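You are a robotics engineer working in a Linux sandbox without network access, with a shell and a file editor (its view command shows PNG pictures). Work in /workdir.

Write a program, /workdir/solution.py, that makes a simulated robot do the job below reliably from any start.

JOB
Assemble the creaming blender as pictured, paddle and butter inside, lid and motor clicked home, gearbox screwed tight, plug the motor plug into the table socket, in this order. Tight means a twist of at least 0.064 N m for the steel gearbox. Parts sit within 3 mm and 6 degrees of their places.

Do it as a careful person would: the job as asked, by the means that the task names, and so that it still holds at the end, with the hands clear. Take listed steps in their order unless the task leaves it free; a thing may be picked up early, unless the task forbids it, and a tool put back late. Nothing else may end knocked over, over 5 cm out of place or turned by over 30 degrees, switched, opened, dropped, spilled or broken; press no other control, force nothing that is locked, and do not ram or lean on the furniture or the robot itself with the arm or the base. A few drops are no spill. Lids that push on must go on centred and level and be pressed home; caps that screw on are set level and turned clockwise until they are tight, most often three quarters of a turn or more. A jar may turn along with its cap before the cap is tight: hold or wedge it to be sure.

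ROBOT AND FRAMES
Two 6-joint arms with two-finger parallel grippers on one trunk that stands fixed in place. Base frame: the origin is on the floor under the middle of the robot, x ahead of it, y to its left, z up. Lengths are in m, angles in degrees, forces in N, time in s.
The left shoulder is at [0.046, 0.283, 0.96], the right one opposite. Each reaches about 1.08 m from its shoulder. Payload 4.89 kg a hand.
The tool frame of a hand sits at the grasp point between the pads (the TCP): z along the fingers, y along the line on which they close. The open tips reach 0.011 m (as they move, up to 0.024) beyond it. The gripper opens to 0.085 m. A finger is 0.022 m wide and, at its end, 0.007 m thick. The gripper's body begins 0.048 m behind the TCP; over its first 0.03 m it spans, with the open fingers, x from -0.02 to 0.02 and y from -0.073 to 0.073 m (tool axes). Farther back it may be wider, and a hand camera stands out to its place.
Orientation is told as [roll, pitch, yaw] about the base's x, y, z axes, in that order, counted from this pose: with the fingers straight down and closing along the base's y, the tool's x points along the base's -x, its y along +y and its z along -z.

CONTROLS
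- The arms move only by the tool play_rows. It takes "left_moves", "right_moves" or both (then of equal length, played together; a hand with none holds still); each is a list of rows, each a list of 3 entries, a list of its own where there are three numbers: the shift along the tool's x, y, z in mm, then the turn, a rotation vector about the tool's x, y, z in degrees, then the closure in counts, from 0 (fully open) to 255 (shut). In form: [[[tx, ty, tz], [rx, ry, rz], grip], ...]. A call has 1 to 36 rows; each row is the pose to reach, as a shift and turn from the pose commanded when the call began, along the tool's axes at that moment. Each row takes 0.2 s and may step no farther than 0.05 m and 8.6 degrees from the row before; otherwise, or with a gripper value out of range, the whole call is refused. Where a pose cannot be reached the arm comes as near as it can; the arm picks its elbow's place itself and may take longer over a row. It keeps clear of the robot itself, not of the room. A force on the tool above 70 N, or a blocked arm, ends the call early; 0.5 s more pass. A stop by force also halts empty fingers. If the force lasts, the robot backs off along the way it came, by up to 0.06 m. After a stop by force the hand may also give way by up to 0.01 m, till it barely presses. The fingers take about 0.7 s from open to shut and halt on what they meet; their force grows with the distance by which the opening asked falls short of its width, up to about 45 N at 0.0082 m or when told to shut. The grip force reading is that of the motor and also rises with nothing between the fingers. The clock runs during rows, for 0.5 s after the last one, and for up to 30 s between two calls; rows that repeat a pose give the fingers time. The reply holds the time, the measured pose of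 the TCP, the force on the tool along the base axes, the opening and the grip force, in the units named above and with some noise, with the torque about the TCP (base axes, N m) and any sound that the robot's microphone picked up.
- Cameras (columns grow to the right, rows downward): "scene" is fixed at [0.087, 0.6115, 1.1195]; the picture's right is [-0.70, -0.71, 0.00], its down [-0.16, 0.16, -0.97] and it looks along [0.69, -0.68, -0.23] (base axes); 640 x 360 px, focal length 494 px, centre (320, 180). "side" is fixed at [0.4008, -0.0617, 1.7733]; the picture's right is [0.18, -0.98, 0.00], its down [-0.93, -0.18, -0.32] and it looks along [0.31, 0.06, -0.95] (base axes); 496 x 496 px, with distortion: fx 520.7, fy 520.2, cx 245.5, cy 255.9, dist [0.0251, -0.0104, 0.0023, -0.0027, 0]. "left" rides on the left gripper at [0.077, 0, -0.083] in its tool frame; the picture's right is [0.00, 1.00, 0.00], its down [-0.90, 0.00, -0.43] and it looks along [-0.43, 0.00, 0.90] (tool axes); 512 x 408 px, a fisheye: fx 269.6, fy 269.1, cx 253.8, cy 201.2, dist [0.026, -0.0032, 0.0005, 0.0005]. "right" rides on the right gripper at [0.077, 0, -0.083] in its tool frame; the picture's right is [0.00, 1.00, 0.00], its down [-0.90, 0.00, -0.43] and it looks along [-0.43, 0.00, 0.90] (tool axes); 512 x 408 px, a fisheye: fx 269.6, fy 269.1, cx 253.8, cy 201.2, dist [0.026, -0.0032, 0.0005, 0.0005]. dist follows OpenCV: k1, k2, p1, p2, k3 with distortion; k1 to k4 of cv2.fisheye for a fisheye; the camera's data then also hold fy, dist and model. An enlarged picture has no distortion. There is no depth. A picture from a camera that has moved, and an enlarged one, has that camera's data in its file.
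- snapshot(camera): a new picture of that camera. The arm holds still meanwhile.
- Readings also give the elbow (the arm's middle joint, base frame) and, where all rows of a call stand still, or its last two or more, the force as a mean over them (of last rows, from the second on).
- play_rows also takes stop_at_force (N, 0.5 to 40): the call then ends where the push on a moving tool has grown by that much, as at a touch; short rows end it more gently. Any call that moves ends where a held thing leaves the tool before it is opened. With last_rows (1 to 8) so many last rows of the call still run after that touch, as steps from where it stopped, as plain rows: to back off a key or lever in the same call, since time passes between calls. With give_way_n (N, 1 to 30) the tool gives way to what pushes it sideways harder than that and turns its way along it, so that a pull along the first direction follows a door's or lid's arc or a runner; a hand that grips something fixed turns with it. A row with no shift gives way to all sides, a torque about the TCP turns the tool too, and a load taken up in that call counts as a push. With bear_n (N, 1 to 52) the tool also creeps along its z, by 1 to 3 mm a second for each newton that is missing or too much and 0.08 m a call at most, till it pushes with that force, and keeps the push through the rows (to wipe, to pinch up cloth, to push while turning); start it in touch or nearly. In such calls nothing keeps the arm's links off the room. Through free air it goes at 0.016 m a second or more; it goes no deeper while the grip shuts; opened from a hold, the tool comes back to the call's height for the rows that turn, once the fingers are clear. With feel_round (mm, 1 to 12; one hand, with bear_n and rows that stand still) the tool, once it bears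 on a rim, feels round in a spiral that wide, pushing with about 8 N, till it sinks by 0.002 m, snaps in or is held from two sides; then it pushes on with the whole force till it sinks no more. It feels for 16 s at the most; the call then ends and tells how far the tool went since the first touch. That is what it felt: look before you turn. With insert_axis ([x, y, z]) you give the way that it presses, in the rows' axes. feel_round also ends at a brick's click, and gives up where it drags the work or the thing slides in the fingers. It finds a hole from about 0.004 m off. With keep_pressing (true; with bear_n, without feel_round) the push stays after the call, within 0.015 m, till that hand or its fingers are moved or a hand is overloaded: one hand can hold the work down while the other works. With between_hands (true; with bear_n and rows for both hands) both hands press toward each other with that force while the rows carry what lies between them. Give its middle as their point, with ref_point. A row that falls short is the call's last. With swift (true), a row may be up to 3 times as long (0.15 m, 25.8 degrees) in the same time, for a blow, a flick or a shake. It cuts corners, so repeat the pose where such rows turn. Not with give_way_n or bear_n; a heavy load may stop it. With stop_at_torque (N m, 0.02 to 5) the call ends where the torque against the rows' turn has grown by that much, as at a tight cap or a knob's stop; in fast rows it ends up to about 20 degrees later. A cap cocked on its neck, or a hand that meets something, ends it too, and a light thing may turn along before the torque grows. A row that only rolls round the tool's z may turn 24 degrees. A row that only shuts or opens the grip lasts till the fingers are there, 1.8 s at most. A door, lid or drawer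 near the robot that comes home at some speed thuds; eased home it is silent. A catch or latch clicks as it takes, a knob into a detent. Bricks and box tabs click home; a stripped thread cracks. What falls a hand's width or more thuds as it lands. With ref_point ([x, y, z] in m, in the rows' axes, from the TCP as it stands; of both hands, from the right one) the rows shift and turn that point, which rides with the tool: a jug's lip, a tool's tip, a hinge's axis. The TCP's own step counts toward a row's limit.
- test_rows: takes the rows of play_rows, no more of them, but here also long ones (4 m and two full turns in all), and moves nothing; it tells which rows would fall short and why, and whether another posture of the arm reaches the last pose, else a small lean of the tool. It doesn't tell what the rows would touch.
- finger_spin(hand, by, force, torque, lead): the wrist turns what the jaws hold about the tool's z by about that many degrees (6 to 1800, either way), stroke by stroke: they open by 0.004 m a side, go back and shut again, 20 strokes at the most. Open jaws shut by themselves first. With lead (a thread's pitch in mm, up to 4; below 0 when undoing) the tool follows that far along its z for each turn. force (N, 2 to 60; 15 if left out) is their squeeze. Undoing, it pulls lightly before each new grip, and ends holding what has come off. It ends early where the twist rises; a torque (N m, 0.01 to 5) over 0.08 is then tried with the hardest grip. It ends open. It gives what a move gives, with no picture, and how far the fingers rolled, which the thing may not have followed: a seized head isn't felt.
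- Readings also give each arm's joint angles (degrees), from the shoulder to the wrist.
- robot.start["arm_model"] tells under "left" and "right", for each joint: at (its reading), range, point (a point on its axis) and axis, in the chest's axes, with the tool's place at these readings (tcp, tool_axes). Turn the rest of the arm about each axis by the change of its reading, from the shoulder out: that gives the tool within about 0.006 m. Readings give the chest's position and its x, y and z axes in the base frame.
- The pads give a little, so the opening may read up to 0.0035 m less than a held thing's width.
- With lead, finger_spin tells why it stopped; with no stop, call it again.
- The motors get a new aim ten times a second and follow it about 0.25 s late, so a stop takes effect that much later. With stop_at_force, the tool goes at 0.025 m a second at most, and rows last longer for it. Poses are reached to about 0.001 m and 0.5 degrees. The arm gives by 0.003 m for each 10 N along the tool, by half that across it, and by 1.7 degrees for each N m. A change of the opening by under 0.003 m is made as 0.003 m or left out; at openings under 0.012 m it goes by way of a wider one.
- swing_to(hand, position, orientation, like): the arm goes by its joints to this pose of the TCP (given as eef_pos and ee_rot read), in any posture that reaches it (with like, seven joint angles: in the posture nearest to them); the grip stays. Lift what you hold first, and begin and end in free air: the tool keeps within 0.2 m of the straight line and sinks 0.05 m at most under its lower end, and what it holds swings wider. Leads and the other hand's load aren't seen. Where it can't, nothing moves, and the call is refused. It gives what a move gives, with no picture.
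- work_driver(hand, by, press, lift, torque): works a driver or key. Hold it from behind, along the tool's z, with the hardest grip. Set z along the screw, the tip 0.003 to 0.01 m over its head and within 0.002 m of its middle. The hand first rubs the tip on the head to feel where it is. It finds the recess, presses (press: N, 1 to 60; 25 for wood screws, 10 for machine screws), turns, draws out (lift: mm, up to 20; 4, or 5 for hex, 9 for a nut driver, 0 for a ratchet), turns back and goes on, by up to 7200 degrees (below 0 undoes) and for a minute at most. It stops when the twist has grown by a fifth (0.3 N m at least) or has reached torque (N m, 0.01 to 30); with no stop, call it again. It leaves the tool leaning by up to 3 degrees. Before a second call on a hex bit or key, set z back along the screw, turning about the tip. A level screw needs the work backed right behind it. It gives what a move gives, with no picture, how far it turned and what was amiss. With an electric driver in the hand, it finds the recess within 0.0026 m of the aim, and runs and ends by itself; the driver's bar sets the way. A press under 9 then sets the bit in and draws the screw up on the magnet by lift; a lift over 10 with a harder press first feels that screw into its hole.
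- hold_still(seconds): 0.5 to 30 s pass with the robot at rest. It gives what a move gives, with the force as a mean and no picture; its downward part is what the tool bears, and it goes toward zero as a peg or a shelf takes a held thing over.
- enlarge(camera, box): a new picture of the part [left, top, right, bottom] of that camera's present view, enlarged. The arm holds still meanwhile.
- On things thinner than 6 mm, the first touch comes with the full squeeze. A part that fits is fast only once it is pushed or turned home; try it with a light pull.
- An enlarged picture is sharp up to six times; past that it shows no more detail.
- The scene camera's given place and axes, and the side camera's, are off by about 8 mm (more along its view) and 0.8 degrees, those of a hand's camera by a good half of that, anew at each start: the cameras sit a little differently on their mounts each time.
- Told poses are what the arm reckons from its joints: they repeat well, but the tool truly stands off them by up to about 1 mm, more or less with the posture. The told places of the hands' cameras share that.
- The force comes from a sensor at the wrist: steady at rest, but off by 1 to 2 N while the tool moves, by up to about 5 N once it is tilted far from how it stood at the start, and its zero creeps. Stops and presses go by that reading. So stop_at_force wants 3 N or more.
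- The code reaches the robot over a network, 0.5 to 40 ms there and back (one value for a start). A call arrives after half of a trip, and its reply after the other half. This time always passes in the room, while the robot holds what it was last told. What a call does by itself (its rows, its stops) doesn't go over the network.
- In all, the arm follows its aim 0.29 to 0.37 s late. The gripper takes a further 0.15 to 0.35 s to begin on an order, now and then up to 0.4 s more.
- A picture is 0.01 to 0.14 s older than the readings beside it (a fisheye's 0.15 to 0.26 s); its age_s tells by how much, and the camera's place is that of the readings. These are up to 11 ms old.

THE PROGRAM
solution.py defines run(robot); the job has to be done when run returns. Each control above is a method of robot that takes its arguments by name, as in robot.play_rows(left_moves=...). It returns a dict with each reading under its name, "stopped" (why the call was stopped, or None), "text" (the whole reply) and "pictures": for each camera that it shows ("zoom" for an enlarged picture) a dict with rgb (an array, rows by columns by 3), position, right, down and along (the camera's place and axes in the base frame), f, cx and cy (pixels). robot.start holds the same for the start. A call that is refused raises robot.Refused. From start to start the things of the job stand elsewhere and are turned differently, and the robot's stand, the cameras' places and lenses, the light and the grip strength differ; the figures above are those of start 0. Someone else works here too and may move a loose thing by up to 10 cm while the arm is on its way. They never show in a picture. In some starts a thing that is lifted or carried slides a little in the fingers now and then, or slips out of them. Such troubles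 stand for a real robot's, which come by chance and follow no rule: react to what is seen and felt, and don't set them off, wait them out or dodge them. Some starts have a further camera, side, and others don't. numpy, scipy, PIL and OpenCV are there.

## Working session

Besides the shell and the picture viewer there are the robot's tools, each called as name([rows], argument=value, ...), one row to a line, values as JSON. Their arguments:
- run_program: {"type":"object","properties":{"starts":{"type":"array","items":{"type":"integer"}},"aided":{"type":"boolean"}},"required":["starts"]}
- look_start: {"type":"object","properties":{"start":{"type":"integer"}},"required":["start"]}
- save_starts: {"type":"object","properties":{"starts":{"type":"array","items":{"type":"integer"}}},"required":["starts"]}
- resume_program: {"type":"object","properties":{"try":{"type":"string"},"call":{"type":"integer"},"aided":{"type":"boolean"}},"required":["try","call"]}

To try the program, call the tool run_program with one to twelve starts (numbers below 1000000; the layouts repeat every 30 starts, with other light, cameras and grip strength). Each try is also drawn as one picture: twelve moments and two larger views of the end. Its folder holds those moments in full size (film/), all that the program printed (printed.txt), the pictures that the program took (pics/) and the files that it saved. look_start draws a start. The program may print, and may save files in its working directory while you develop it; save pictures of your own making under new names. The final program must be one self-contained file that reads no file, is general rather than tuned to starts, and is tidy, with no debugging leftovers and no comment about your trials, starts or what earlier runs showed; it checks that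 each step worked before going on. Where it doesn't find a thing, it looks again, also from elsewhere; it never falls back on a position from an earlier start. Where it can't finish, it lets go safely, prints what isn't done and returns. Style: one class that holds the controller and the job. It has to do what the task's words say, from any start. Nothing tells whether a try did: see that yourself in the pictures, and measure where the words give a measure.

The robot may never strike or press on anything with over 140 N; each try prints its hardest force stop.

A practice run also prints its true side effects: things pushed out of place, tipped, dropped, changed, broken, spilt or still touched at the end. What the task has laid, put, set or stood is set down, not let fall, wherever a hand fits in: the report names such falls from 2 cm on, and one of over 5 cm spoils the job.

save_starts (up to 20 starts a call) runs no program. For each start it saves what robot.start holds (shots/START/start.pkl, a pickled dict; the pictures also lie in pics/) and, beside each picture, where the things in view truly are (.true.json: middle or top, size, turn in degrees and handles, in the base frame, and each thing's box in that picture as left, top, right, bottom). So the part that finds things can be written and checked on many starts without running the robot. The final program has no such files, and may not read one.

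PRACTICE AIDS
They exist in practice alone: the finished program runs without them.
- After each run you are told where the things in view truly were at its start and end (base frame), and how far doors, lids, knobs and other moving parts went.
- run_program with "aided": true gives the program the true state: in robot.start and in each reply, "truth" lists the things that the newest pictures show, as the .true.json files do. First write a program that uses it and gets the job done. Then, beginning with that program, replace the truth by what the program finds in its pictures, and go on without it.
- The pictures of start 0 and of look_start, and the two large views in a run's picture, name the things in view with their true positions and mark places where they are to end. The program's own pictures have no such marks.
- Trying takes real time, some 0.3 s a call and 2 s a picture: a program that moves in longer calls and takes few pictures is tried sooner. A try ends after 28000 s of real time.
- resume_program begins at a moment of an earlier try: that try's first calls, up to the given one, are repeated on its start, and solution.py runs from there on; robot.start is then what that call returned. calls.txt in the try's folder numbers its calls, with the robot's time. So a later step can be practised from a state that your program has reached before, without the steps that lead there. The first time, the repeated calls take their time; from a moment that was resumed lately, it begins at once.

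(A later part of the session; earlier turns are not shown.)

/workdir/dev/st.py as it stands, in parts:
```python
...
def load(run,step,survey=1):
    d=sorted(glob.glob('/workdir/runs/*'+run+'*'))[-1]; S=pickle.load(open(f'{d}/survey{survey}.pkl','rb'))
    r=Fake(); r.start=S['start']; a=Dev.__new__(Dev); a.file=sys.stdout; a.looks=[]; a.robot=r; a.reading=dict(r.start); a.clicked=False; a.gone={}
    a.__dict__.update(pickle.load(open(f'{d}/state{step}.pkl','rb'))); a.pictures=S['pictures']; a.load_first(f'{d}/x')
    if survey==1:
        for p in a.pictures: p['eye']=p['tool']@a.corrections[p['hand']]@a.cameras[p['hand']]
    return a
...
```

run_program(starts=[2000,2001,2002,2003,2004,2005,2006,2007,2008,2009], aided=false)

```text
start 2000: the program ran to its end; ended at 422 s after 206 calls; force stops 0; side effects: none; picture: runs/052_start2000/film.png
truly, at the start (base frame, m): round creaming tub middle [0.81, 0.096, 0.782], turned 91.0 degrees; creaming paddle middle [0.957, 0.103, 0.786], turned 144.0 degrees; butter cube middle [0.661, 0.333, 0.757], turned -79.0 degrees; butter cube middle [0.667, 0.28, 0.757], turned -88.0 degrees; creaming tub lid middle [0.883, 0.402, 0.757], turned 179.0 degrees; steel gearbox middle [1.004, -0.024, 0.763], turned 174.0 degrees; blender motor middle [0.821, 0.235, 0.766], turned -136.0 degrees; motor plug middle [0.697, -0.08, 0.749], turned -90.0 degrees; table socket middle [0.846, -0.145, 0.784], turned -90.0 degrees; butter plate middle [0.664, 0.306, 0.744], turned -84.0 degrees; brownie middle [0.73, 0.48, 0.752], turned -96.0 degrees; pink cake box right inner wall middle [0.733, 0.574, 0.741], turned to 0.0 degrees (shut 90.0, open 0.0); motor cord middle [0.803, -0.008, 0.779]; pink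 cake box right wall top middle [0.733, 0.605, 0.741], turned to -0.0 degrees (shut 90.0, open 0.0); pink cake box right outer wall middle [0.733, 0.637, 0.741], turned to -0.0 degrees (shut 90.0, open 0.0); pink cake box right front ear middle [0.661, 0.651, 0.741], turned to -0.0 degrees (shut 90.0, open 0.0)
truly, at the end (base frame, m): round creaming tub middle [0.809, 0.094, 0.782], turned 92.0 degrees; creaming paddle middle [0.809, 0.094, 0.792], turned 140.0 degrees; butter cube middle [0.792, 0.073, 0.759], turned 139.0 degrees; butter cube middle [0.827, 0.114, 0.759], turned -130.0 degrees; creaming tub lid middle [0.809, 0.094, 0.832], turned 156.0 degrees; steel gearbox middle [0.809, 0.094, 0.852], turned 1.0 degrees; blender motor middle [0.809, 0.094, 0.954], turned -161.0 degrees; motor plug middle [0.827, -0.145, 0.784], turned -90.0 degrees; table socket middle [0.846, -0.145, 0.784], turned -90.0 degrees; butter plate middle [0.664, 0.306, 0.744], turned -84.0 degrees; brownie middle [0.73, 0.48, 0.752], turned -96.0 degrees
truly, parts that move: pink cake box right inner wall turns from 90 (shut) to 0 (open) degrees: 0 at the start, 0 to 0 on the way, 0 at the end; pink cake box right wall top turns from 90 (shut) to 0 (open) degrees: -0 at the start, -0 to -0 on the way, -0 at the end; pink cake box right outer wall turns from 90 (shut) to 0 (open) degrees: -0 at the start, -0 to -0 on the way, -0 at the end; pink cake box right front ear turns from 90 (shut) to 0 (open) degrees: -0 at the start, -0 to -0 on the way, -0 at the end; pink cake box right back ear turns from 90 (shut) to 0 (open) degrees: 0 at the start, 0 to 0 on the way, 0 at the end; pink cake box right lid wing turns from 90 (shut) to 0 (open) degrees: 0 at the start, 0 to 0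 on the way, 0 at the end
The blender is assembled and plugged in.

start 2001: the program ran to its end; ended at 496 s after 240 calls; force stops 0; side effects: none; picture: runs/052_start2001/film.png
truly, at the start (base frame, m): round creaming tub middle [0.932, 0.03, 0.782], turned 14.0 degrees; creaming paddle middle [0.65, 0.054, 0.786], turned -22.0 degrees; butter cube middle [0.66, 0.239, 0.757], turned -99.0 degrees; butter cube middle [0.646, 0.186, 0.757], turned -108.0 degrees; creaming tub lid middle [0.903, 0.194, 0.757], turned -95.0 degrees; steel gearbox middle [0.752, 0.067, 0.763], turned 159.0 degrees; blender motor middle [0.768, -0.117, 0.765], turned -163.0 degrees; motor plug middle [0.757, -0.244, 0.749], turned -90.0 degrees; table socket middle [0.846, -0.245, 0.784], turned -90.0 degrees; motor cord middle [0.805, -0.276, 0.751]; butter plate middle [0.653, 0.213, 0.744], turned -104.0 degrees; motor holder middle [0.91, -0.13, 0.75], turned -90.0 degrees
truly, at the end (base frame, m): round creaming tub middle [0.858, 0.039, 0.782], turned -24.0 degrees; creaming paddle middle [0.858, 0.039, 0.792], turned -18.0 degrees; butter cube middle [0.85, 0.014, 0.759], turned -110.0 degrees; butter cube middle [0.866, 0.065, 0.759], turned -18.0 degrees; creaming tub lid middle [0.858, 0.039, 0.832], turned -102.0 degrees; steel gearbox middle [0.858, 0.039, 0.852], turned -23.0 degrees; blender motor middle [0.858, 0.039, 0.954], turned -138.0 degrees; motor plug middle [0.827, -0.245, 0.784], turned -89.0 degrees; table socket middle [0.846, -0.245, 0.784], turned -90.0 degrees; pink cake box right front ear middle [0.661, 0.551, 0.741], turned to -0.0 degrees (shut 90.0, open 0.0); brownie middle [0.73, 0.38, 0.752], turned -96.0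 degrees; pink cake box right inner wall middle [0.733, 0.474, 0.741], turned to 0.0 degrees (shut 90.0, open 0.0); pink cake box right wall top middle [0.733, 0.505, 0.741], turned to -0.0 degrees (shut 90.0, open 0.0); butter plate middle [0.653, 0.213, 0.744], turned -104.0 degrees; pink cake box right outer wall middle [0.733, 0.537, 0.741], turned to -0.0 degrees (shut 90.0, open 0.0)
truly, parts that move: pink cake box right inner wall turns from 90 (shut) to 0 (open) degrees: 0 at the start, 0 to 0 on the way, 0 at the end; pink cake box right wall top turns from 90 (shut) to 0 (open) degrees: -0 at the start, -0 to -0 on the way, -0 at the end; pink cake box right outer wall turns from 90 (shut) to 0 (open) degrees: -0 at the start, -0 to -0 on the way, -0 at the end; pink cake box right front ear turns from 90 (shut) to 0 (open) degrees: -0 at the start, -0 to -0 on the way, -0 at the end; pink cake box right back ear turns from 90 (shut) to 0 (open) degrees: 0 at the start, 0 to 0 on the way, 0 at the end; pink cake box right lid wing turns from 90 (shut) to 0 (open) degrees: 0 at the start, 0 to 0 on the way, 0 at the end
Could not make room: the tub slipped out of the fingers.
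Could not click the motor in: the motor slipped out of the fingers.
The blender is assembled and plugged in.

start 2002: the program ran to its end; ended at 358 s after 180 calls; force stops 0; side effects: none; picture: runs/052_start2002/film.png
truly, at the start (base frame, m): round creaming tub middle [0.816, 0.028, 0.782], turned -87.0 degrees; creaming paddle middle [0.806, 0.231, 0.786], turned -53.0 degrees; butter cube middle [0.674, 0.262, 0.757], turned -82.0 degrees; butter cube middle [0.677, 0.208, 0.757], turned -91.0 degrees; creaming tub lid middle [0.949, 0.223, 0.757], turned -73.0 degrees; steel gearbox middle [0.671, 0.031, 0.763], turned -107.0 degrees; blender motor middle [1.003, -0.017, 0.766], turned 169.0 degrees; motor plug middle [0.711, -0.188, 0.749], turned -86.0 degrees; table socket middle [0.846, -0.245, 0.784], turned -90.0 degrees; butter plate middle [0.675, 0.235, 0.744], turned -87.0 degrees; brownie middle [0.73, 0.38, 0.752], turned -96.0 degrees
truly, at the end (base frame, m): round creaming tub middle [0.817, 0.027, 0.782], turned -89.0 degrees; creaming paddle middle [0.818, 0.027, 0.792], turned -72.0 degrees; butter cube middle [0.792, 0.019, 0.759], turned -162.0 degrees; butter cube middle [0.843, 0.036, 0.759], turned -72.0 degrees; creaming tub lid middle [0.817, 0.027, 0.832], turned -84.0 degrees; steel gearbox middle [0.817, 0.027, 0.852], turned 70.0 degrees; blender motor middle [0.817, 0.027, 0.954], turned -140.0 degrees; motor plug middle [0.827, -0.245, 0.784], turned -90.0 degrees; table socket middle [0.846, -0.245, 0.784], turned -90.0 degrees; pink cake box right front ear middle [0.661, 0.551, 0.741], turned to -0.0 degrees (shut 90.0, open 0.0); brownie middle [0.73, 0.38, 0.752], turned -96.0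 degrees; pink cake box right inner wall middle [0.733, 0.474, 0.741], turned to 0.0 degrees (shut 90.0, open 0.0); pink cake box right wall top middle [0.733, 0.505, 0.741], turned to -0.0 degrees (shut 90.0, open 0.0); butter plate middle [0.675, 0.235, 0.744], turned -87.0 degrees; pink cake box right outer wall middle [0.733, 0.537, 0.741], turned to -0.0 degrees (shut 90.0, open 0.0)
truly, parts that move: pink cake box right inner wall turns from 90 (shut) to 0 (open) degrees: 0 at the start, 0 to 0 on the way, 0 at the end; pink cake box right wall top turns from 90 (shut) to 0 (open) degrees: -0 at the start, -0 to -0 on the way, -0 at the end; pink cake box right outer wall turns from 90 (shut) to 0 (open) degrees: -0 at the start, -0 to -0 on the way, -0 at the end; pink cake box right front ear turns from 90 (shut) to 0 (open) degrees: -0 at the start, -0 to -0 on the way, -0 at the end; pink cake box right back ear turns from 90 (shut) to 0 (open) degrees: 0 at the start, 0 to 0 on the way, 0 at the end; pink cake box right lid wing turns from 90 (shut) to 0 (open) degrees: 0 at the start, 0 to 0 on the way, 0 at the end
The blender is assembled and plugged in.

start 2003: the program ran to its end; ended at 402 s after 195 calls; force stops 0; side effects: none; picture: runs/052_start2003/film.png
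truly, at the start (base frame, m): round creaming tub middle [0.696, 0.023, 0.782], turned 111.0 degrees; creaming paddle middle [0.883, 0.303, 0.786], turned 53.0 degrees; butter cube middle [0.669, 0.255, 0.757], turned -95.0 degrees; butter cube middle [0.66, 0.202, 0.757], turned -104.0 degrees; creaming tub lid middle [0.901, 0.15, 0.757], turned -169.0 degrees; steel gearbox middle [0.768, -0.135, 0.763], turned -96.0 degrees; blender motor middle [0.935, 0.016, 0.767], turned 39.0 degrees; motor plug middle [0.695, -0.158, 0.749], turned -93.0 degrees; table socket middle [0.846, -0.245, 0.784], turned -90.0 degrees; butter plate middle [0.665, 0.228, 0.744], turned -100.0 degrees; brownie middle [0.73, 0.38, 0.752], turned -96.0 degrees; pink cake box right inner wall middle [0.733, 0.474, 0.741], turned to 0.0 degrees (shut 90.0, open 0.0); pink cake box right wall top middle [0.733, 0.505, 0.741], turned to -0.0 degrees (shut 90.0, open 0.0); pink cake box right front ear middle [0.661, 0.551, 0.741], turned to -0.0 degrees (shut 90.0, open 0.0); pink cake box right outer wall middle [0.733, 0.537, 0.741], turned to -0.0 degrees (shut 90.0, open 0.0)
truly, at the end (base frame, m): round creaming tub middle [0.697, 0.022, 0.782], turned 107.0 degrees; creaming paddle middle [0.697, 0.022, 0.792], turned 25.0 degrees; butter cube middle [0.709, -0.003, 0.759], turned -64.0 degrees; butter cube middle [0.685, 0.045, 0.759], turned 24.0 degrees; creaming tub lid middle [0.697, 0.022, 0.832], turned 157.0 degrees; steel gearbox middle [0.697, 0.022, 0.852], turned 103.0 degrees; blender motor middle [0.697, 0.022, 0.954], turned -69.0 degrees; motor plug middle [0.827, -0.245, 0.784], turned -90.0 degrees; table socket middle [0.846, -0.245, 0.784], turned -90.0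 degrees; pink cake box right front ear middle [0.661, 0.551, 0.741], turned to -0.0 degrees (shut 90.0, open 0.0); brownie middle [0.73, 0.38, 0.752], turned -96.0 degrees; pink cake box right inner wall middle [0.733, 0.474, 0.741], turned to 0.0 degrees (shut 90.0, open 0.0); butter plate middle [0.665, 0.228, 0.744], turned -100.0 degrees; pink cake box right wall top middle [0.733, 0.505, 0.741], turned to -0.0 degrees (shut 90.0, open 0.0); pink cake box right outer wall middle [0.733, 0.537, 0.741], turned to -0.0 degrees (shut 90.0, open 0.0)
truly, parts that move: pink cake box right inner wall turns from 90 (shut) to 0 (open) degrees: 0 at the start, 0 to 0 on the way, 0 at the end; pink cake box right wall top turns from 90 (shut) to 0 (open) degrees: -0 at the start, -0 to -0 on the way, -0 at the end; pink cake box right front ear turns from 90 (shut) to 0 (open) degrees: -0 at the start, -0 to -0 on the way, -0 at the end; pink cake box right outer wall turns from 90 (shut) to 0 (open) degrees: -0 at the start, -0 to -0 on the way, -0 at the end; pink cake box right lid wing turns from 90 (shut) to 0 (open) degrees: 0 at the start, 0 to 0 on the way, 0 at the end; pink cake box right back ear turns from 90 (shut) to 0 (open) degrees: 0 at the start, 0 to 0 on the way, 0 at the end
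The blender is assembled and plugged in.

start 2004: the program ran to its end; ended at 518 s after 248 calls; force stops 0; side effects: none; picture: runs/052_start2004/film.png
truly, at the start (base frame, m): round creaming tub middle [0.801, 0.055, 0.782], turned 54.0 degrees; creaming paddle middle [0.963, 0.211, 0.786], turned 65.0 degrees; butter cube middle [0.897, 0.312, 0.757], turned -108.0 degrees; butter cube middle [0.876, 0.262, 0.757], turned -117.0 degrees; creaming tub lid middle [1.004, 0.083, 0.757], turned 139.0 degrees; steel gearbox middle [0.687, -0.019, 0.763], turned -114.0 degrees; blender motor middle [0.883, -0.115, 0.766], turned 96.0 degrees; motor plug middle [0.579, 0.014, 0.749], turned -134.0 degrees; table socket middle [0.637, -0.135, 0.784], turned -135.0 degrees; motor cord middle [0.691, -0.123, 0.752]; motor holder middle [0.764, -0.099, 0.75], turned -135.0 degrees
truly, at the end (base frame, m): round creaming tub middle [0.803, 0.053, 0.782], turned 45.0 degrees; creaming paddle middle [0.803, 0.053, 0.792], turned 41.0 degrees; butter cube middle [0.785, 0.073, 0.759], turned 41.0 degrees; butter cube middle [0.821, 0.032, 0.759], turned 131.0 degrees; creaming tub lid middle [0.803, 0.053, 0.832], turned 135.0 degrees; steel gearbox middle [0.803, 0.053, 0.852], turned 71.0 degrees; blender motor middle [0.803, 0.053, 0.954], turned 133.0 degrees; motor plug middle [0.624, -0.122, 0.784], turned -135.0 degrees; table socket middle [0.637, -0.135, 0.784], turned -135.0 degrees
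truly, parts that move: pink cake box right inner wall turns from 90 (shut) to 0 (open) degrees: 0 at the start, 0 to 0 on the way, 0 at the end; pink cake box right wall top turns from 90 (shut) to 0 (open) degrees: -0 at the start, -0 to -0 on the way, -0 at the end; pink cake box right outer wall turns from 90 (shut) to 0 (open) degrees: -0 at the start, -0 to -0 on the way, -0 at the end; pink cake box right back ear turns from 90 (shut) to 0 (open) degrees: 0 at the start, 0 to 0 on the way, 0 at the end; pink cake box right lid wing turns from 90 (shut) to 0 (open) degrees: 0 at the start, 0 to 0 on the way, 0 at the end; pink cake box right front ear turns from 90 (shut) to 0 (open) degrees: -0 at the start, -0 to -0 on the way, -0 at the end
Could not click the motor in: the gearbox is not where it was.
The blender is assembled and plugged in.

start 2005: the program ran to its end; ended at 490 s after 243 calls; force stops 0; side effects: none; picture: runs/052_start2005/film.png
truly, at the start (base frame, m): round creaming tub middle [0.953, 0.117, 0.782], turned -74.0 degrees; creaming paddle middle [0.75, 0.259, 0.786], turned -56.0 degrees; butter cube middle [0.635, 0.319, 0.757], turned -83.0 degrees; butter cube middle [0.637, 0.265, 0.757], turned -92.0 degrees; creaming tub lid middle [0.934, 0.315, 0.757], turned -117.0 degrees; steel gearbox middle [0.802, 0.09, 0.763], turned -3.0 degrees; blender motor middle [0.703, 0.11, 0.766], turned 24.0 degrees; motor plug middle [0.666, -0.048, 0.749], turned -98.0 degrees; table socket middle [0.846, -0.145, 0.784], turned -90.0 degrees; motor cord middle [0.773, -0.042, 0.746]; butter plate middle [0.636, 0.292, 0.744], turned -88.0 degrees
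truly, at the end (base frame, m): round creaming tub middle [0.893, 0.152, 0.782], turned -84.0 degrees; creaming paddle middle [0.893, 0.152, 0.792], turned -60.0 degrees; butter cube middle [0.918, 0.161, 0.759], turned -68.0 degrees; butter cube middle [0.87, 0.138, 0.759], turned 121.0 degrees; creaming tub lid middle [0.893, 0.152, 0.832], turned -128.0 degrees; steel gearbox middle [0.893, 0.152, 0.852], turned 166.0 degrees; blender motor middle [0.893, 0.152, 0.954], turned -171.0 degrees; motor plug middle [0.827, -0.145, 0.784], turned -90.0 degrees; table socket middle [0.846, -0.145, 0.784], turned -90.0 degrees; butter plate middle [0.636, 0.292, 0.744], turned -88.0 degrees; brownie middle [0.73, 0.48, 0.752], turned -96.0 degrees
truly, parts that move: pink cake box right inner wall turns from 90 (shut) to 0 (open) degrees: 0 at the start, 0 to 0 on the way, 0 at the end; pink cake box right front ear turns from 90 (shut) to 0 (open) degrees: -0 at the start, -0 to -0 on the way, -0 at the end; pink cake box right wall top turns from 90 (shut) to 0 (open) degrees: -0 at the start, -0 to -0 on the way, -0 at the end; pink cake box right outer wall turns from 90 (shut) to 0 (open) degrees: -0 at the start, -0 to -0 on the way, -0 at the end; pink cake box right back ear turns from 90 (shut) to 0 (open) degrees: 0 at the start, 0 to 0 on the way, 0 at the end; pink cake box right lid wing turns from 90 (shut) to 0 (open) degrees: 0 at the start, 0 to 0 on the way, 0 at the end
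Could not add the first butter cube: the butter 1 does not go down into the tub.
The blender is assembled and plugged in.

start 2006: the program ran to its end; ended at 382 s after 195 calls; force stops 0; side effects: none; picture: runs/052_start2006/film.png
truly, at the start (base frame, m): round creaming tub middle [0.7, -0.03, 0.782], turned 15.0 degrees; creaming paddle middle [0.75, 0.122, 0.786], turned 60.0 degrees; butter cube middle [0.643, 0.187, 0.757], turned -73.0 degrees; butter cube middle [0.654, 0.134, 0.757], turned -82.0 degrees; creaming tub lid middle [0.897, 0.284, 0.757], turned -59.0 degrees; steel gearbox middle [0.826, -0.005, 0.763], turned -87.0 degrees; blender motor middle [0.945, 0.006, 0.765], turned -138.0 degrees; motor plug middle [0.697, -0.18, 0.749], turned -90.0 degrees; table socket middle [0.846, -0.245, 0.784], turned -90.0 degrees; butter plate middle [0.648, 0.16, 0.744], turned -78.0 degrees; brownie middle [0.73, 0.38, 0.752], turned -96.0 degrees; motor cord middle [0.817, -0.172, 0.756]
truly, at the end (base frame, m): round creaming tub middle [0.702, -0.034, 0.782], turned 11.0 degrees; creaming paddle middle [0.702, -0.034, 0.792], turned 46.0 degrees; butter cube middle [0.722, -0.053, 0.759], turned -44.0 degrees; butter cube middle [0.683, -0.015, 0.759], turned 46.0 degrees; creaming tub lid middle [0.702, -0.034, 0.832], turned -94.0 degrees; steel gearbox middle [0.702, -0.034, 0.852], turned 105.0 degrees; blender motor middle [0.702, -0.034, 0.954], turned 138.0 degrees; motor plug middle [0.827, -0.245, 0.784], turned -90.0 degrees; table socket middle [0.846, -0.245, 0.784], turned -90.0 degrees; pink cake box right front ear middle [0.661, 0.551, 0.741], turned to -0.0 degrees (shut 90.0, open 0.0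); brownie middle [0.73, 0.38, 0.752], turned -96.0 degrees; pink cake box right inner wall middle [0.733, 0.474, 0.741], turned to 0.0 degrees (shut 90.0, open 0.0); pink cake box right wall top middle [0.733, 0.505, 0.741], turned to -0.0 degrees (shut 90.0, open 0.0); pink cake box right outer wall middle [0.733, 0.537, 0.741], turned to -0.0 degrees (shut 90.0, open 0.0)
truly, parts that move: pink cake box right inner wall turns from 90 (shut) to 0 (open) degrees: 0 at the start, 0 to 0 on the way, 0 at the end; pink cake box right wall top turns from 90 (shut) to 0 (open) degrees: -0 at the start, -0 to -0 on the way, -0 at the end; pink cake box right outer wall turns from 90 (shut) to 0 (open) degrees: -0 at the start, -0 to -0 on the way, -0 at the end; pink cake box right front ear turns from 90 (shut) to 0 (open) degrees: -0 at the start, -0 to -0 on the way, -0 at the end; pink cake box right back ear turns from 90 (shut) to 0 (open) degrees: 0 at the start, 0 to 0 on the way, 0 at the end; pink cake box right lid wing turns from 90 (shut) to 0 (open) degrees: 0 at the start, 0 to 0 on the way, 0 at the end
The blender is assembled and plugged in.

start 2007: the program ran to its end; ended at 371 s after 191 calls; force stops 0; side effects: none; picture: runs/052_start2007/film.png
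truly, at the start (base frame, m): round creaming tub middle [0.916, 0.058, 0.782], turned -26.0 degrees; creaming paddle middle [0.78, 0.106, 0.786], turned -71.0 degrees; butter cube middle [0.659, 0.17, 0.757], turned -80.0 degrees; butter cube middle [0.663, 0.117, 0.757], turned -89.0 degrees; creaming tub lid middle [0.947, 0.276, 0.757], turned -133.0 degrees; steel gearbox middle [0.73, 0.006, 0.763], turned -16.0 degrees; blender motor middle [0.715, -0.145, 0.765], turned 39.0 degrees; motor plug middle [0.683, -0.233, 0.749], turned -123.0 degrees; table socket middle [0.846, -0.245, 0.784], turned -90.0 degrees; butter plate middle [0.661, 0.143, 0.744], turned -85.0 degrees; brownie middle [0.73, 0.38, 0.752], turned -96.0 degrees; pink cake box right inner wall middle [0.733, 0.474, 0.741], turned to 0.0 degrees (shut 90.0, open 0.0); motor cord middle [0.759, -0.206, 0.746]; pink cake box right wall top middle [0.733, 0.505, 0.741], turned to -0.0 degrees (shut 90.0, open 0.0); pink cake box right outer wall middle [0.733, 0.537, 0.741], turned to -0.0 degrees (shut 90.0, open 0.0); pink cake box right front ear middle [0.661, 0.551, 0.741], turned to -0.0 degrees (shut 90.0, open 0.0)
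truly, at the end (base frame, m): round creaming tub middle [0.891, 0.12, 0.782], turned -17.0 degrees; creaming paddle middle [0.891, 0.12, 0.792], turned -42.0 degrees; butter cube middle [0.873, 0.1, 0.759], turned -133.0 degrees; butter cube middle [0.908, 0.14, 0.759], turned -42.0 degrees; creaming tub lid middle [0.891, 0.12, 0.832], turned -149.0 degrees; steel gearbox middle [0.891, 0.12, 0.852], turned -177.0 degrees; blender motor middle [0.891, 0.12, 0.954], turned 171.0 degrees; motor plug middle [0.827, -0.245, 0.784], turned -90.0 degrees; table socket middle [0.846, -0.245, 0.784], turned -90.0 degrees; pink cake box right front ear middle [0.661, 0.551, 0.741], turned to -0.0 degrees (shut 90.0, open 0.0); brownie middle [0.73, 0.38, 0.752], turned -96.0 degrees; pink cake box right inner wall middle [0.733, 0.474, 0.741], turned to 0.0 degrees (shut 90.0, open 0.0); pink cake box right wall top middle [0.733, 0.505, 0.741], turned to -0.0 degrees (shut 90.0, open 0.0); pink cake box right outer wall middle [0.733, 0.537, 0.741], turned to -0.0 degrees (shut 90.0, open 0.0)
truly, parts that move: pink cake box right inner wall turns from 90 (shut) to 0 (open) degrees: 0 at the start, 0 to 0 on the way, 0 at the end; pink cake box right wall top turns from 90 (shut) to 0 (open) degrees: -0 at the start, -0 to -0 on the way, -0 at the end; pink cake box right outer wall turns from 90 (shut) to 0 (open) degrees: -0 at the start, -0 to -0 on the way, -0 at the end; pink cake box right front ear turns from 90 (shut) to 0 (open) degrees: -0 at the start, -0 to -0 on the way, -0 at the end; pink cake box right lid wing turns from 90 (shut) to 0 (open) degrees: 0 at the start, 0 to 0 on the way, 0 at the end; pink cake box right back ear turns from 90 (shut) to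 0 (open) degrees: 0 at the start, 0 to 0 on the way, 0 at the end
The blender is assembled and plugged in.

start 2008: the program ran to its end; ended at 399 s after 195 calls; force stops 0; side effects: none; picture: runs/052_start2008/film.png
truly, at the start (base frame, m): round creaming tub middle [0.763, 0.0, 0.782], turned 69.0 degrees; creaming paddle middle [0.939, -0.032, 0.786], turned 128.0 degrees; butter cube middle [0.694, 0.224, 0.757], turned -78.0 degrees; butter cube middle [0.701, 0.171, 0.757], turned -87.0 degrees; creaming tub lid middle [0.925, 0.232, 0.757], turned 53.0 degrees; steel gearbox middle [0.624, -0.022, 0.763], turned -136.0 degrees; blender motor middle [0.93, -0.154, 0.838], turned -79.0 degrees; motor plug middle [0.731, -0.244, 0.749], turned -79.0 degrees; table socket middle [0.846, -0.245, 0.784], turned -90.0 degrees; butter plate middle [0.698, 0.198, 0.744], turned -83.0 degrees; brownie middle [0.73, 0.38, 0.752], turned -96.0 degrees; pink cake box right inner wall middle [0.733, 0.474, 0.741], turned to 0.0 degrees (shut 90.0, open 0.0)
truly, at the end (base frame, m): round creaming tub middle [0.764, 0.002, 0.782], turned 65.0 degrees; creaming paddle middle [0.764, 0.002, 0.792], turned 115.0 degrees; butter cube middle [0.739, -0.01, 0.759], turned -156.0 degrees; butter cube middle [0.788, 0.013, 0.759], turned -64.0 degrees; creaming tub lid middle [0.764, 0.002, 0.832], turned 30.0 degrees; steel gearbox middle [0.764, 0.002, 0.852], turned 45.0 degrees; blender motor middle [0.764, 0.002, 0.954], turned -55.0 degrees; motor plug middle [0.827, -0.245, 0.784], turned -90.0 degrees; table socket middle [0.846, -0.245, 0.784], turned -90.0 degrees; pink cake box right front ear middle [0.661, 0.551, 0.741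], turned to -0.0 degrees (shut 90.0, open 0.0); brownie middle [0.73, 0.38, 0.752], turned -96.0 degrees; pink cake box right inner wall middle [0.733, 0.474, 0.741], turned to 0.0 degrees (shut 90.0, open 0.0); pink cake box right wall top middle [0.733, 0.505, 0.741], turned to -0.0 degrees (shut 90.0, open 0.0); pink cake box right outer wall middle [0.733, 0.537, 0.741], turned to -0.0 degrees (shut 90.0, open 0.0)
truly, parts that move: pink cake box right inner wall turns from 90 (shut) to 0 (open) degrees: 0 at the start, 0 to 0 on the way, 0 at the end; pink cake box right wall top turns from 90 (shut) to 0 (open) degrees: -0 at the start, -0 to -0 on the way, -0 at the end; pink cake box right outer wall turns from 90 (shut) to 0 (open) degrees: -0 at the start, -0 to -0 on the way, -0 at the end; pink cake box right front ear turns from 90 (shut) to 0 (open) degrees: -0 at the start, -0 to -0 on the way, -0 at the end; pink cake box right back ear turns from 90 (shut) to 0 (open) degrees: 0 at the start, 0 to 0 on the way, 0 at the end; pink cake box right lid wing turns from 90 (shut) to 0 (open) degrees: 0 at the start, 0 to 0 on the way, 0 at the end
Could not find the parts: not found: paddle.
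The blender is assembled and plugged in.

start 2009: the program ran to its end; ended at 354 s after 177 calls; force stops 0; side effects: none; picture: runs/052_start2009/film.png
truly, at the start (base frame, m): round creaming tub middle [0.825, 0.067, 0.782], turned -90.0 degrees; creaming paddle middle [0.992, 0.0, 0.786], turned 180.0 degrees; butter cube middle [0.715, 0.267, 0.757], turned -85.0 degrees; butter cube middle [0.715, 0.213, 0.757], turned -94.0 degrees; creaming tub lid middle [0.909, 0.335, 0.757], turned 84.0 degrees; steel gearbox middle [1.002, 0.063, 0.763], turned -45.0 degrees; blender motor middle [0.681, 0.057, 0.766], turned 57.0 degrees; motor plug middle [0.747, -0.13, 0.749], turned -90.0 degrees; table socket middle [0.896, -0.195, 0.784], turned -90.0 degrees; butter plate middle [0.715, 0.24, 0.744], turned -90.0 degrees; brownie middle [0.78, 0.43, 0.752], turned -96.0 degrees; pink cake box right inner wall middle [0.783, 0.524, 0.741], turned to 0.0 degrees (shut 90.0, open 0.0)
truly, at the end (base frame, m): round creaming tub middle [0.825, 0.067, 0.782], turned -93.0 degrees; creaming paddle middle [0.824, 0.067, 0.792], turned -175.0 degrees; butter cube middle [0.826, 0.04, 0.759], turned -86.0 degrees; butter cube middle [0.822, 0.094, 0.759], turned 5.0 degrees; creaming tub lid middle [0.825, 0.067, 0.832], turned 59.0 degrees; steel gearbox middle [0.825, 0.067, 0.852], turned 140.0 degrees; blender motor middle [0.825, 0.067, 0.954], turned 179.0 degrees; motor plug middle [0.877, -0.195, 0.784], turned -90.0 degrees; table socket middle [0.896, -0.195, 0.784], turned -90.0 degrees
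truly, parts that move: pink cake box right inner wall turns from 90 (shut) to 0 (open) degrees: 0 at the start, 0 to 0 on the way, 0 at the end; pink cake box right wall top turns from 90 (shut) to 0 (open) degrees: -0 at the start, -0 to -0 on the way, -0 at the end; pink cake box right outer wall turns from 90 (shut) to 0 (open) degrees: -0 at the start, -0 to -0 on the way, -0 at the end; pink cake box right front ear turns from 90 (shut) to 0 (open) degrees: -0 at the start, -0 to -0 on the way, -0 at the end; pink cake box right back ear turns from 90 (shut) to 0 (open) degrees: 0 at the start, 0 to 0 on the way, 0 at the end; pink cake box right lid wing turns from 90 (shut) to 0 (open) degrees: 0 at the start, 0 to 0 on the way, 0 at the end
The blender is assembled and plugged in.
```

View /workdir/runs/052_start2005/film.png

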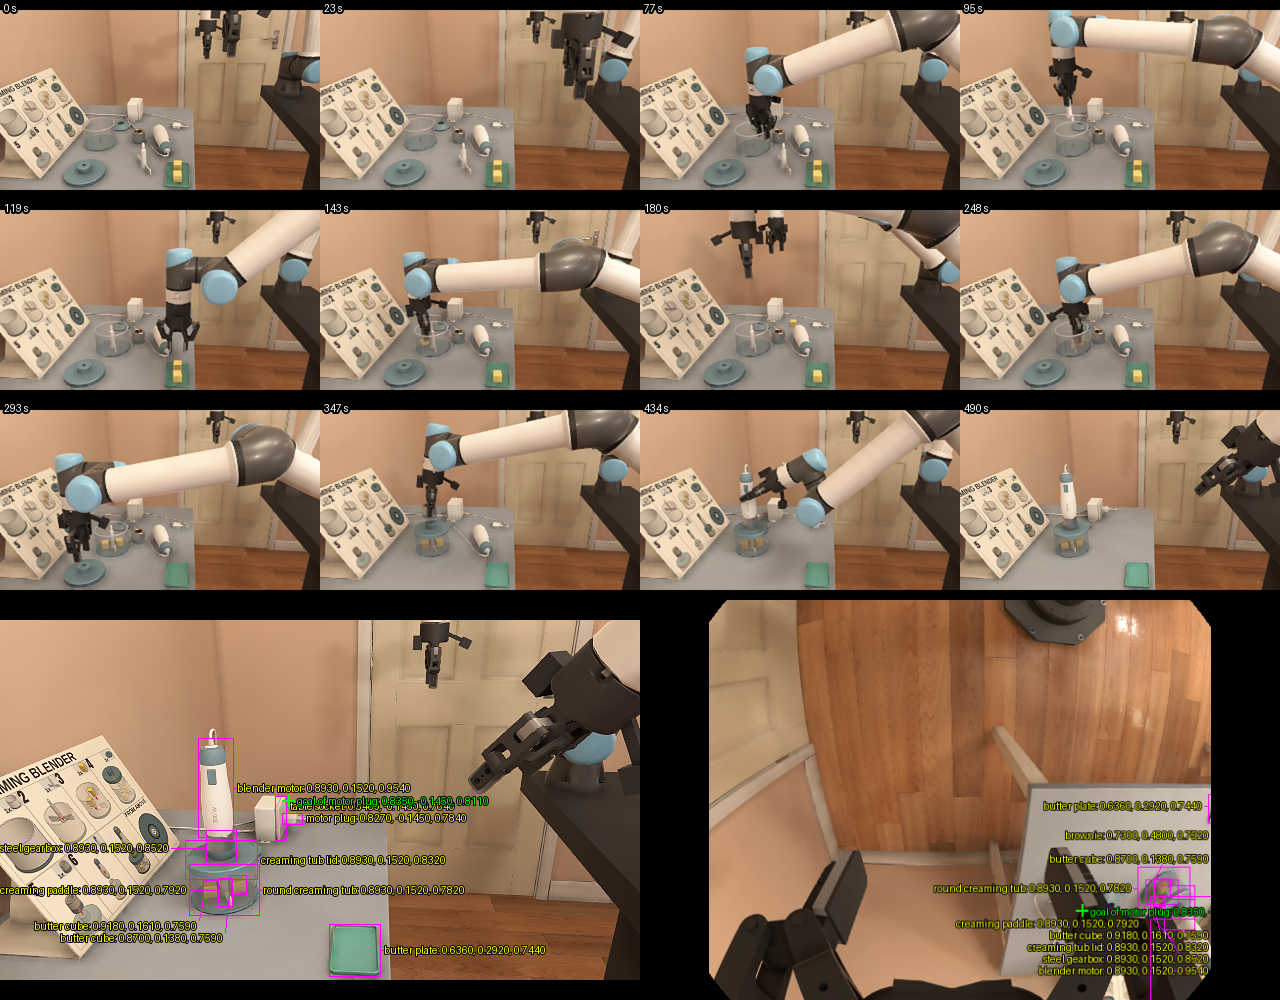

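```bash
cd /workdir; ls runs/052_start2005 runs/052_start2005/pics | head -90; sed -n 60,125p runs/052_start2005/calls.txt | cut -c1-220
```

```text
runs/052_start2005:
calls.txt
film
film.png
pics
printed.txt
solution.py

runs/052_start2005/pics:
000_left.json
000_left.png
000_right.json
000_right.png
000_scene.json
000_scene.png
000_side.json
000_side.png
002_left.json
002_left.png
003_right.json
003_right.png
005_left.json
005_left.png
006_right.json
006_right.png
009_left.json
009_left.png
010_right.json
010_right.png
012_left.json
012_left.png
013_right.json
013_right.png
016_left.json
016_left.png
017_right.json
017_right.png
019_left.json
019_left.png
020_right.json
020_right.png
025_zoom.json
025_zoom.png
032_zoom.json
032_zoom.png
042_zoom.json
042_zoom.png
049_zoom.json
049_zoom.png
052_zoom.json
052_zoom.png
054_zoom.json
054_zoom.png
063_zoom.json
063_zoom.png
065_zoom.json
065_zoom.png
068_zoom.json
068_zoom.png
077_zoom.json
077_zoom.png
079_zoom.json
079_zoom.png
081_zoom.json
081_zoom.png
089_zoom.json
089_zoom.png
097_left.json
097_left.png
098_right.json
098_right.png
100_left.json
100_left.png
101_right.json
101_right.png
104_left.json
104_left.png
105_right.json
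105_right.png
107_left.json
107_left.png
108_right.json
108_right.png
110_left.json
110_left.png
111_right.json
111_right.png
114_left.json
114_left.png
115_right.json
60 129.4 s play_rows
61 133.4 s play_rows
62 133.5 s enlarge
63 135.1 s play_rows
64 135.2 s enlarge
65 137.0 s play_rows
66 137.0 s enlarge
67 138.4 s play_rows
68 142.7 s play_rows
69 144.3 s play_rows
70 147.2 s play_rows
71 151.8 s play_rows
72 151.8 s enlarge
73 153.2 s play_rows
74 155.7 s play_rows
75 158.3 s play_rows
76 160.0 s play_rows
77 161.7 s play_rows
78 164.9 s play_rows
79 164.9 s snapshot
80 165.0 s snapshot
81 166.9 s play_rows
82 166.9 s snapshot
83 167.0 s snapshot
84 169.9 s play_rows
85 170.0 s snapshot
86 170.0 s snapshot
87 174.5 s play_rows
88 174.6 s snapshot
89 174.6 s snapshot
90 177.2 s play_rows
91 177.2 s snapshot
92 177.2 s snapshot
93 179.9 s play_rows
94 180.0 s snapshot
95 180.0 s snapshot
96 185.6 s play_rows
97 220.3 s play_rows
98 220.3 s enlarge
99 221.7 s play_rows
100 225.0 s play_rows
101 227.1 s play_rows
102 229.0 s play_rows
103 230.9 s play_rows
104 234.8 s play_rows
105 234.8 s enlarge
106 236.3 s play_rows
107 236.3 s enlarge
108 237.9 s play_rows
109 238.0 s enlarge
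110 239.4 s play_rows
111 243.7 s play_rows
112 246.8 s play_rows
113 248.3 s play_rows
114 250.8 s play_rows
115 252.1 s play_rows
116 252.2 s enlarge
117 258.3 s play_rows
118 258.3 s enlarge
119 259.7 s play_rows
120 263.0 s play_rows
121 265.1 s play_rows
122 267.0 s play_rows
123 268.9 s play_rows
124 272.9 s play_rows
125 272.9 s enlarge
```

```bash
cd /workdir; ls runs/052_start2005/film; python3 - <<'E'
import json,glob
for f in sorted(glob.glob('/workdir/shots/25/*true.json')+glob.glob('/workdir/shots/25/pics/*true.json'))[:1]:
    for t in json.load(open(f)): print({k:v for k,v in t.items() if k!='box'})
E
```

```text
00_0s.png
01_23s.png
02_77s.png
03_95s.png
04_119s.png
05_143s.png
06_180s.png
07_248s.png
08_293s.png
09_347s.png
10_434s.png
11_490s.pngTraceback (most recent call last):
  File "<stdin>", line 3, in <module>
AttributeError: 'str' object has no attribute 'items'
```

View /workdir/start0/pics/000_side.png

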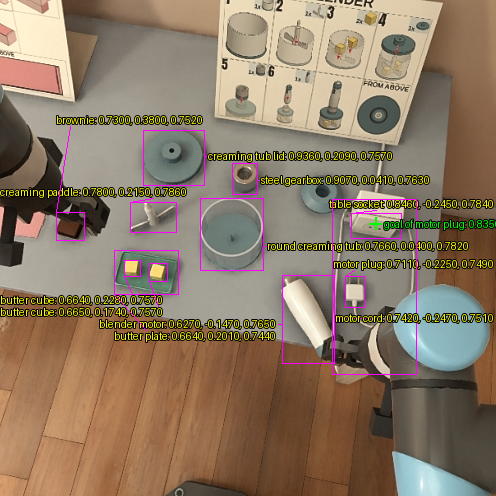

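```bash
cd /workdir; python3 - <<'E'
import json,glob
for f in sorted(glob.glob('/workdir/shots/25/pics/*side*true.json')+glob.glob('/workdir/shots/25/pics/*scene*true.json'))[:1]:
    d=json.load(open(f)); print(f, d.keys())
    for k,v in d.items():
        if isinstance(v,list):
            for t in v:
                if 'plug' in str(t) or 'socket' in str(t): print(t)
        else: print(k,v)
E
python3 - <<'E'
from PIL import Image
im=Image.open('/workdir/runs/052_start2005/film/11_490s.png'); print(im.size)
im.crop((170,90,350,310)).resize((900,1100),Image.LANCZOS).save('/tmp/a.png')
E
```

```text
/workdir/shots/25/pics/000_scene.true.json dict_keys(['time_s', 'things'])
time_s 0.0
{'name': 'motor plug', 'centre': [0.666, -0.048, 0.749], 'size': [0.036, 0.018, 0.053], 'yaw': -98.0, 'tilt': 90, 'foot_top_z': [0.74, 0.758], 'box': [362, 288, 399, 311]}
{'name': 'table socket', 'centre': [0.846, -0.145, 0.784], 'size': [0.084, 0.084, 0.022], 'yaw': -90.0, 'tilt': 90, 'foot_top_z': [0.742, 0.826], 'box': [473, 239, 525, 302]}
(640, 400)
```

View /tmp/a.png

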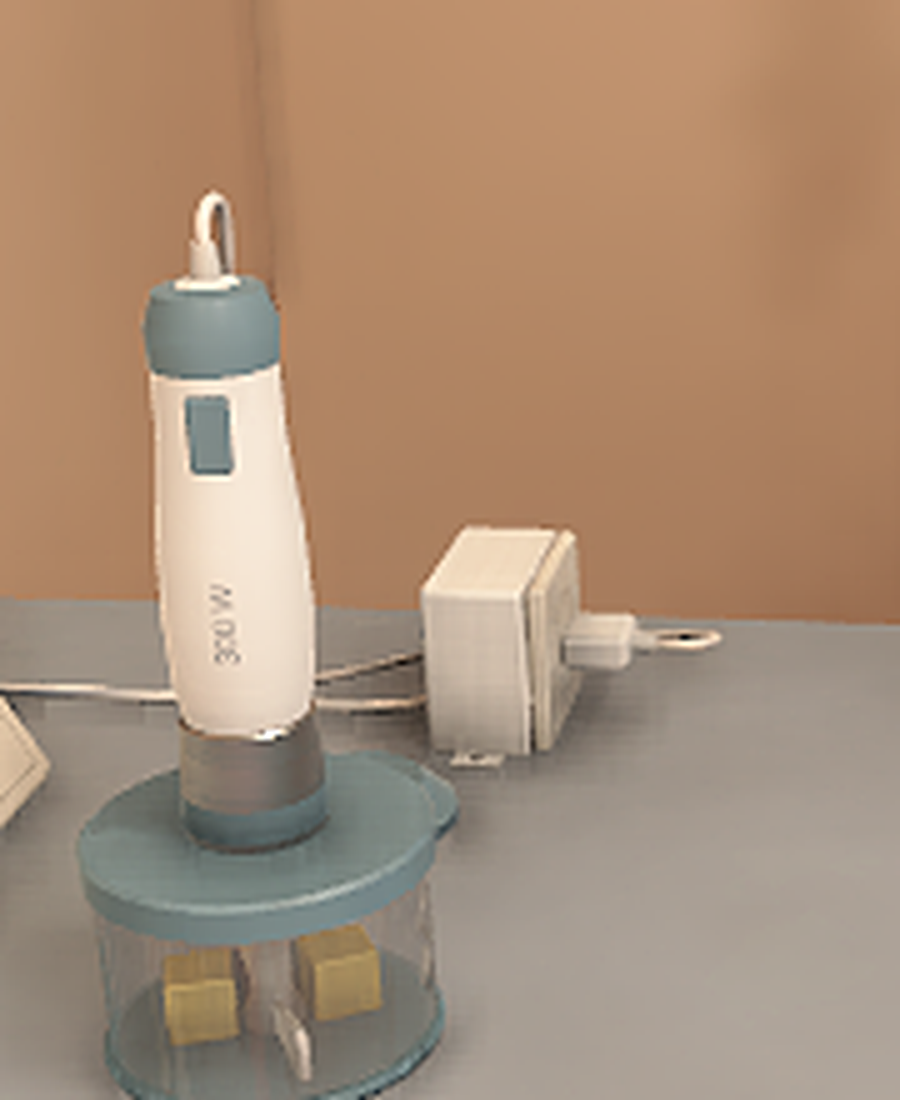

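```bash
cd /workdir; cat dev/m.py; python3 - <<'E'
from PIL import Image
d='/workdir/runs/052_start2005/'
ims=[Image.open(d+'pics/%03d_zoom.png'%k).resize((420,420)) for k in (68,77,79,81,89)]
ims.append(Image.open(d+'film/05_143s.png').crop((130,140,330,340)).resize((420,420),Image.LANCZOS))
W=Image.new('RGB',(1260,840))
for i,m in enumerate(ims): W.paste(m,(i%3*420,i//3*420))
W.save('/tmp/a.png')
E
```

```text
import sys,glob,cv2,numpy as np
# montage: m.py rundir pattern cols size
d=sys.argv[1]; 
if d=='last': d=sorted(glob.glob('/workdir/runs/*'))[-1]
elif not d.startswith('/'): d=glob.glob('/workdir/runs/'+d+'*')[0]
fs=sorted(sum([glob.glob(d+'/pics/'+p+'.png') for p in sys.argv[2].split(',')],[])); fs=[f for f in fs if '/000_' not in f]
cols=int(sys.argv[3]); w=int(sys.argv[4]); hh=int(sys.argv[5]) if len(sys.argv)>5 else w*4//5
if len(sys.argv)>6: fs=eval('fs['+sys.argv[6]+']')
ims=[]
for f in fs:
    im=cv2.imread(f); s=min(w/im.shape[1],hh/im.shape[0]); im=cv2.resize(im,None,fx=s,fy=s,interpolation=cv2.INTER_AREA)
    o=np.zeros((hh,w,3),np.uint8); o[:im.shape[0],:im.shape[1]]=im[:hh,:w]; cv2.putText(o,f.split('/')[-1][:-4],(3,14),0,0.5,(0,255,0),1); ims.append(o)
while len(ims)%cols: ims.append(ims[0]*0)
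cv2.imwrite('/tmp/a.png',np.vstack([np.hstack(ims[i:i+cols]) for i in range(0,len(ims),cols)])); print(len(fs))
```

View /tmp/a.png

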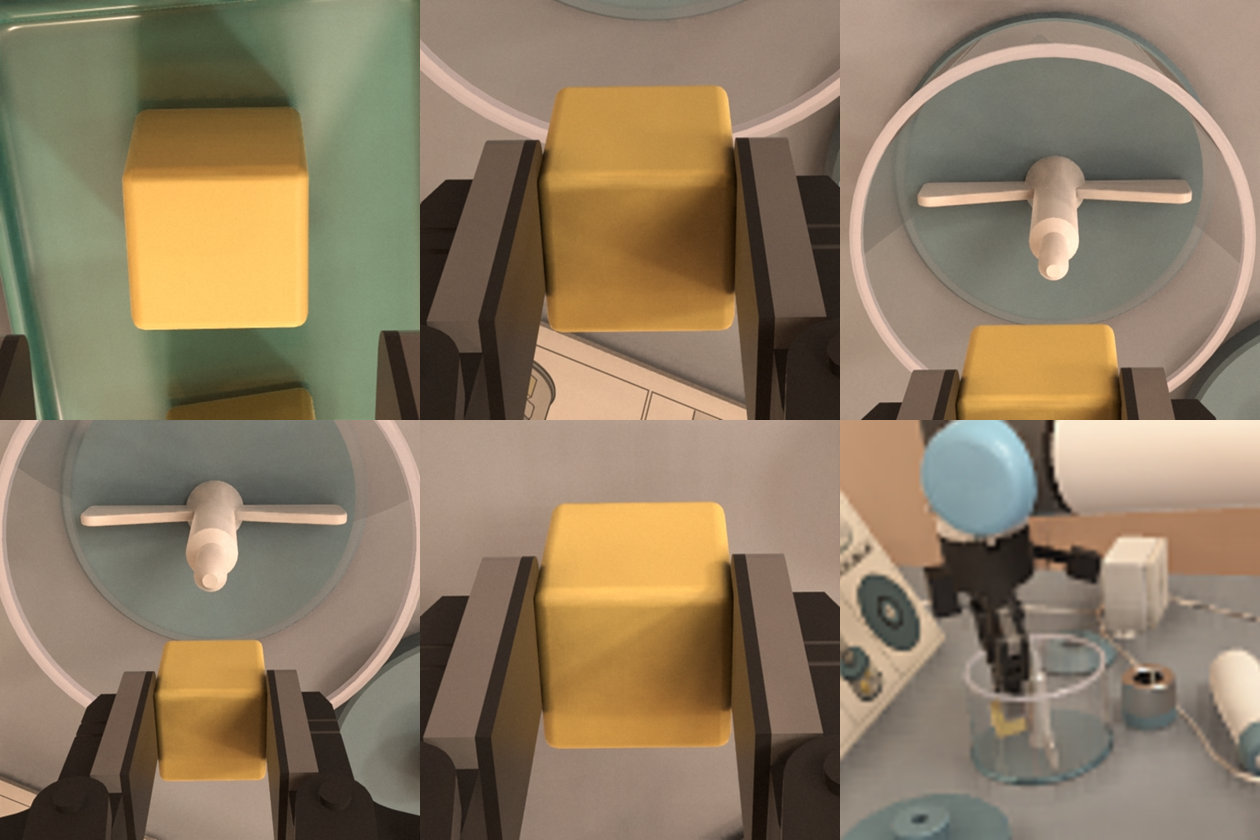

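```bash
cd /workdir; grep -h "touch butter" runs/0[3-4]*/log.txt | awk '{print $NF}' | sort -n | tr '\n' ' '; cat > solution.py <<'E'
import numpy as np
def run(robot):
    r=robot.start
    print({k:r[k] for k in r if k.endswith(('pos','rot','force','width'))})
    h='right' if r['right_width']<0.05 else 'left'
    g=round(255*(1-0.025/0.085))
    r=robot.snapshot(camera=h); print([(t['name'],t['centre'],t['tilt']) for t in r['truth']])
    r=robot.snapshot(camera='scene'); robot.enlarge(camera='scene',box=[250,150,400,330])
E
sed -n 66,72p runs/052_start2005/calls.txt
```

```text
1.4 1.5 1.5 1.6 1.6 1.6 1.7 1.7 1.8 1.9 1.9 1.9 1.9 2.0 2.0 2.1 2.1 2.1 2.2 2.3 2.3 2.4 2.5 2.6 2.6 2.6 2.8 3.1 3.2 3.4 3.5 3.8 5.6 5.8 6.9 6.9 7.5 7.8 8.2 8.3 8.5 9.0 9.4 9.5 9.5 10.5 10.9 10.9 11.9 12.0 13.0 13.7 14.0 14.5 66 137.0 s enlarge
67 138.4 s play_rows
68 142.7 s play_rows
69 144.3 s play_rows
70 147.2 s play_rows
71 151.8 s play_rows
72 151.8 s enlarge
```

resume_program(try="052_start2005", call=68, aided=true)

```text
start 2005: the program crashed; ended at 143 s after 1 calls; force stops 0; side effects: butter cube is still touched; picture: runs/053_start2005/film.png
truly, at the start (base frame, m): round creaming tub middle [0.953, 0.117, 0.782], turned -74.0 degrees; creaming paddle middle [0.75, 0.259, 0.786], turned -56.0 degrees; butter cube middle [0.635, 0.319, 0.757], turned -83.0 degrees; butter cube middle [0.637, 0.265, 0.757], turned -92.0 degrees; creaming tub lid middle [0.934, 0.315, 0.757], turned -117.0 degrees; steel gearbox middle [0.802, 0.09, 0.763], turned -3.0 degrees; blender motor middle [0.703, 0.11, 0.766], turned 24.0 degrees; motor plug middle [0.666, -0.048, 0.749], turned -98.0 degrees; table socket middle [0.846, -0.145, 0.784], turned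 -90.0 degrees; motor cord middle [0.773, -0.042, 0.746]; butter plate middle [0.636, 0.292, 0.744], turned -88.0 degrees
truly, at the end (base frame, m): round creaming tub middle [0.89, 0.15, 0.782], turned -84.0 degrees; creaming paddle middle [0.891, 0.15, 0.792], turned -60.0 degrees; butter cube middle [0.635, 0.319, 0.757], turned -83.0 degrees; butter cube middle [0.915, 0.165, 0.779], turned -149.0 degrees; creaming tub lid middle [0.934, 0.315, 0.757], turned -117.0 degrees; steel gearbox middle [0.802, 0.09, 0.763], turned -3.0 degrees; blender motor middle [0.703, 0.11, 0.766], turned 24.0 degrees; motor plug middle [0.666, -0.048, 0.749], turned -98.0 degrees; table socket middle [0.846, -0.145, 0.784], turned -90.0 degrees; motor holder middle [0.91, -0.03, 0.75], turned -90.0 degrees; creaming blender leaflet middle [1.163, 0.15, 0.873], turned -89.0 degrees; motor cord middle [0.773, -0.042, 0.746]; butter plate middle [0.636, 0.292, 0.744], turned -88.0 degrees; brownie middle [0.73, 0.48, 0.752], turned -96.0 degrees
truly, parts that move: pink cake box right inner wall turns from 90 (shut) to 0 (open) degrees: 0 at the start, 0 to 0 on the way, 0 at the end; pink cake box right front ear turns from 90 (shut) to 0 (open) degrees: -0 at the start, -0 to -0 on the way, -0 at the end; pink cake box right wall top turns from 90 (shut) to 0 (open) degrees: -0 at the start, -0 to -0 on the way, -0 at the end; pink cake box right outer wall turns from 90 (shut) to 0 (open) degrees: -0 at the start, -0 to -0 on the way, -0 at the end
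{'left_eef_pos': [0.9126, 0.1626, 0.8096], 'left_ee_rot': [1.0, 2.5, 30.6], 'left_force': [-0.4, -0.6, -0.7], 'left_mean force': [-0.06, -0.48, -0.31], 'left_width': 0.0255, 'left_grip_force': 1.5, 'right_eef_pos': [0.4702, -0.4191, 1.0797], 'right_ee_rot': [0.2, 0.0, -0.1], 'right_force': [-0.5, -0.2, 0.2], 'right_mean force': [-0.35, -0.38, 0.42], 'right_width': 0.0853, 'right_grip_force': 0.1}
Traceback (most recent call last):
  File "solution.py", line 7, in run
    r=robot.snapshot(camera=h); print([(t['name'],t['centre'],t['tilt']) for t in r['truth']])
                                                              ~^^^^^^^^
KeyError: 'tilt'
```

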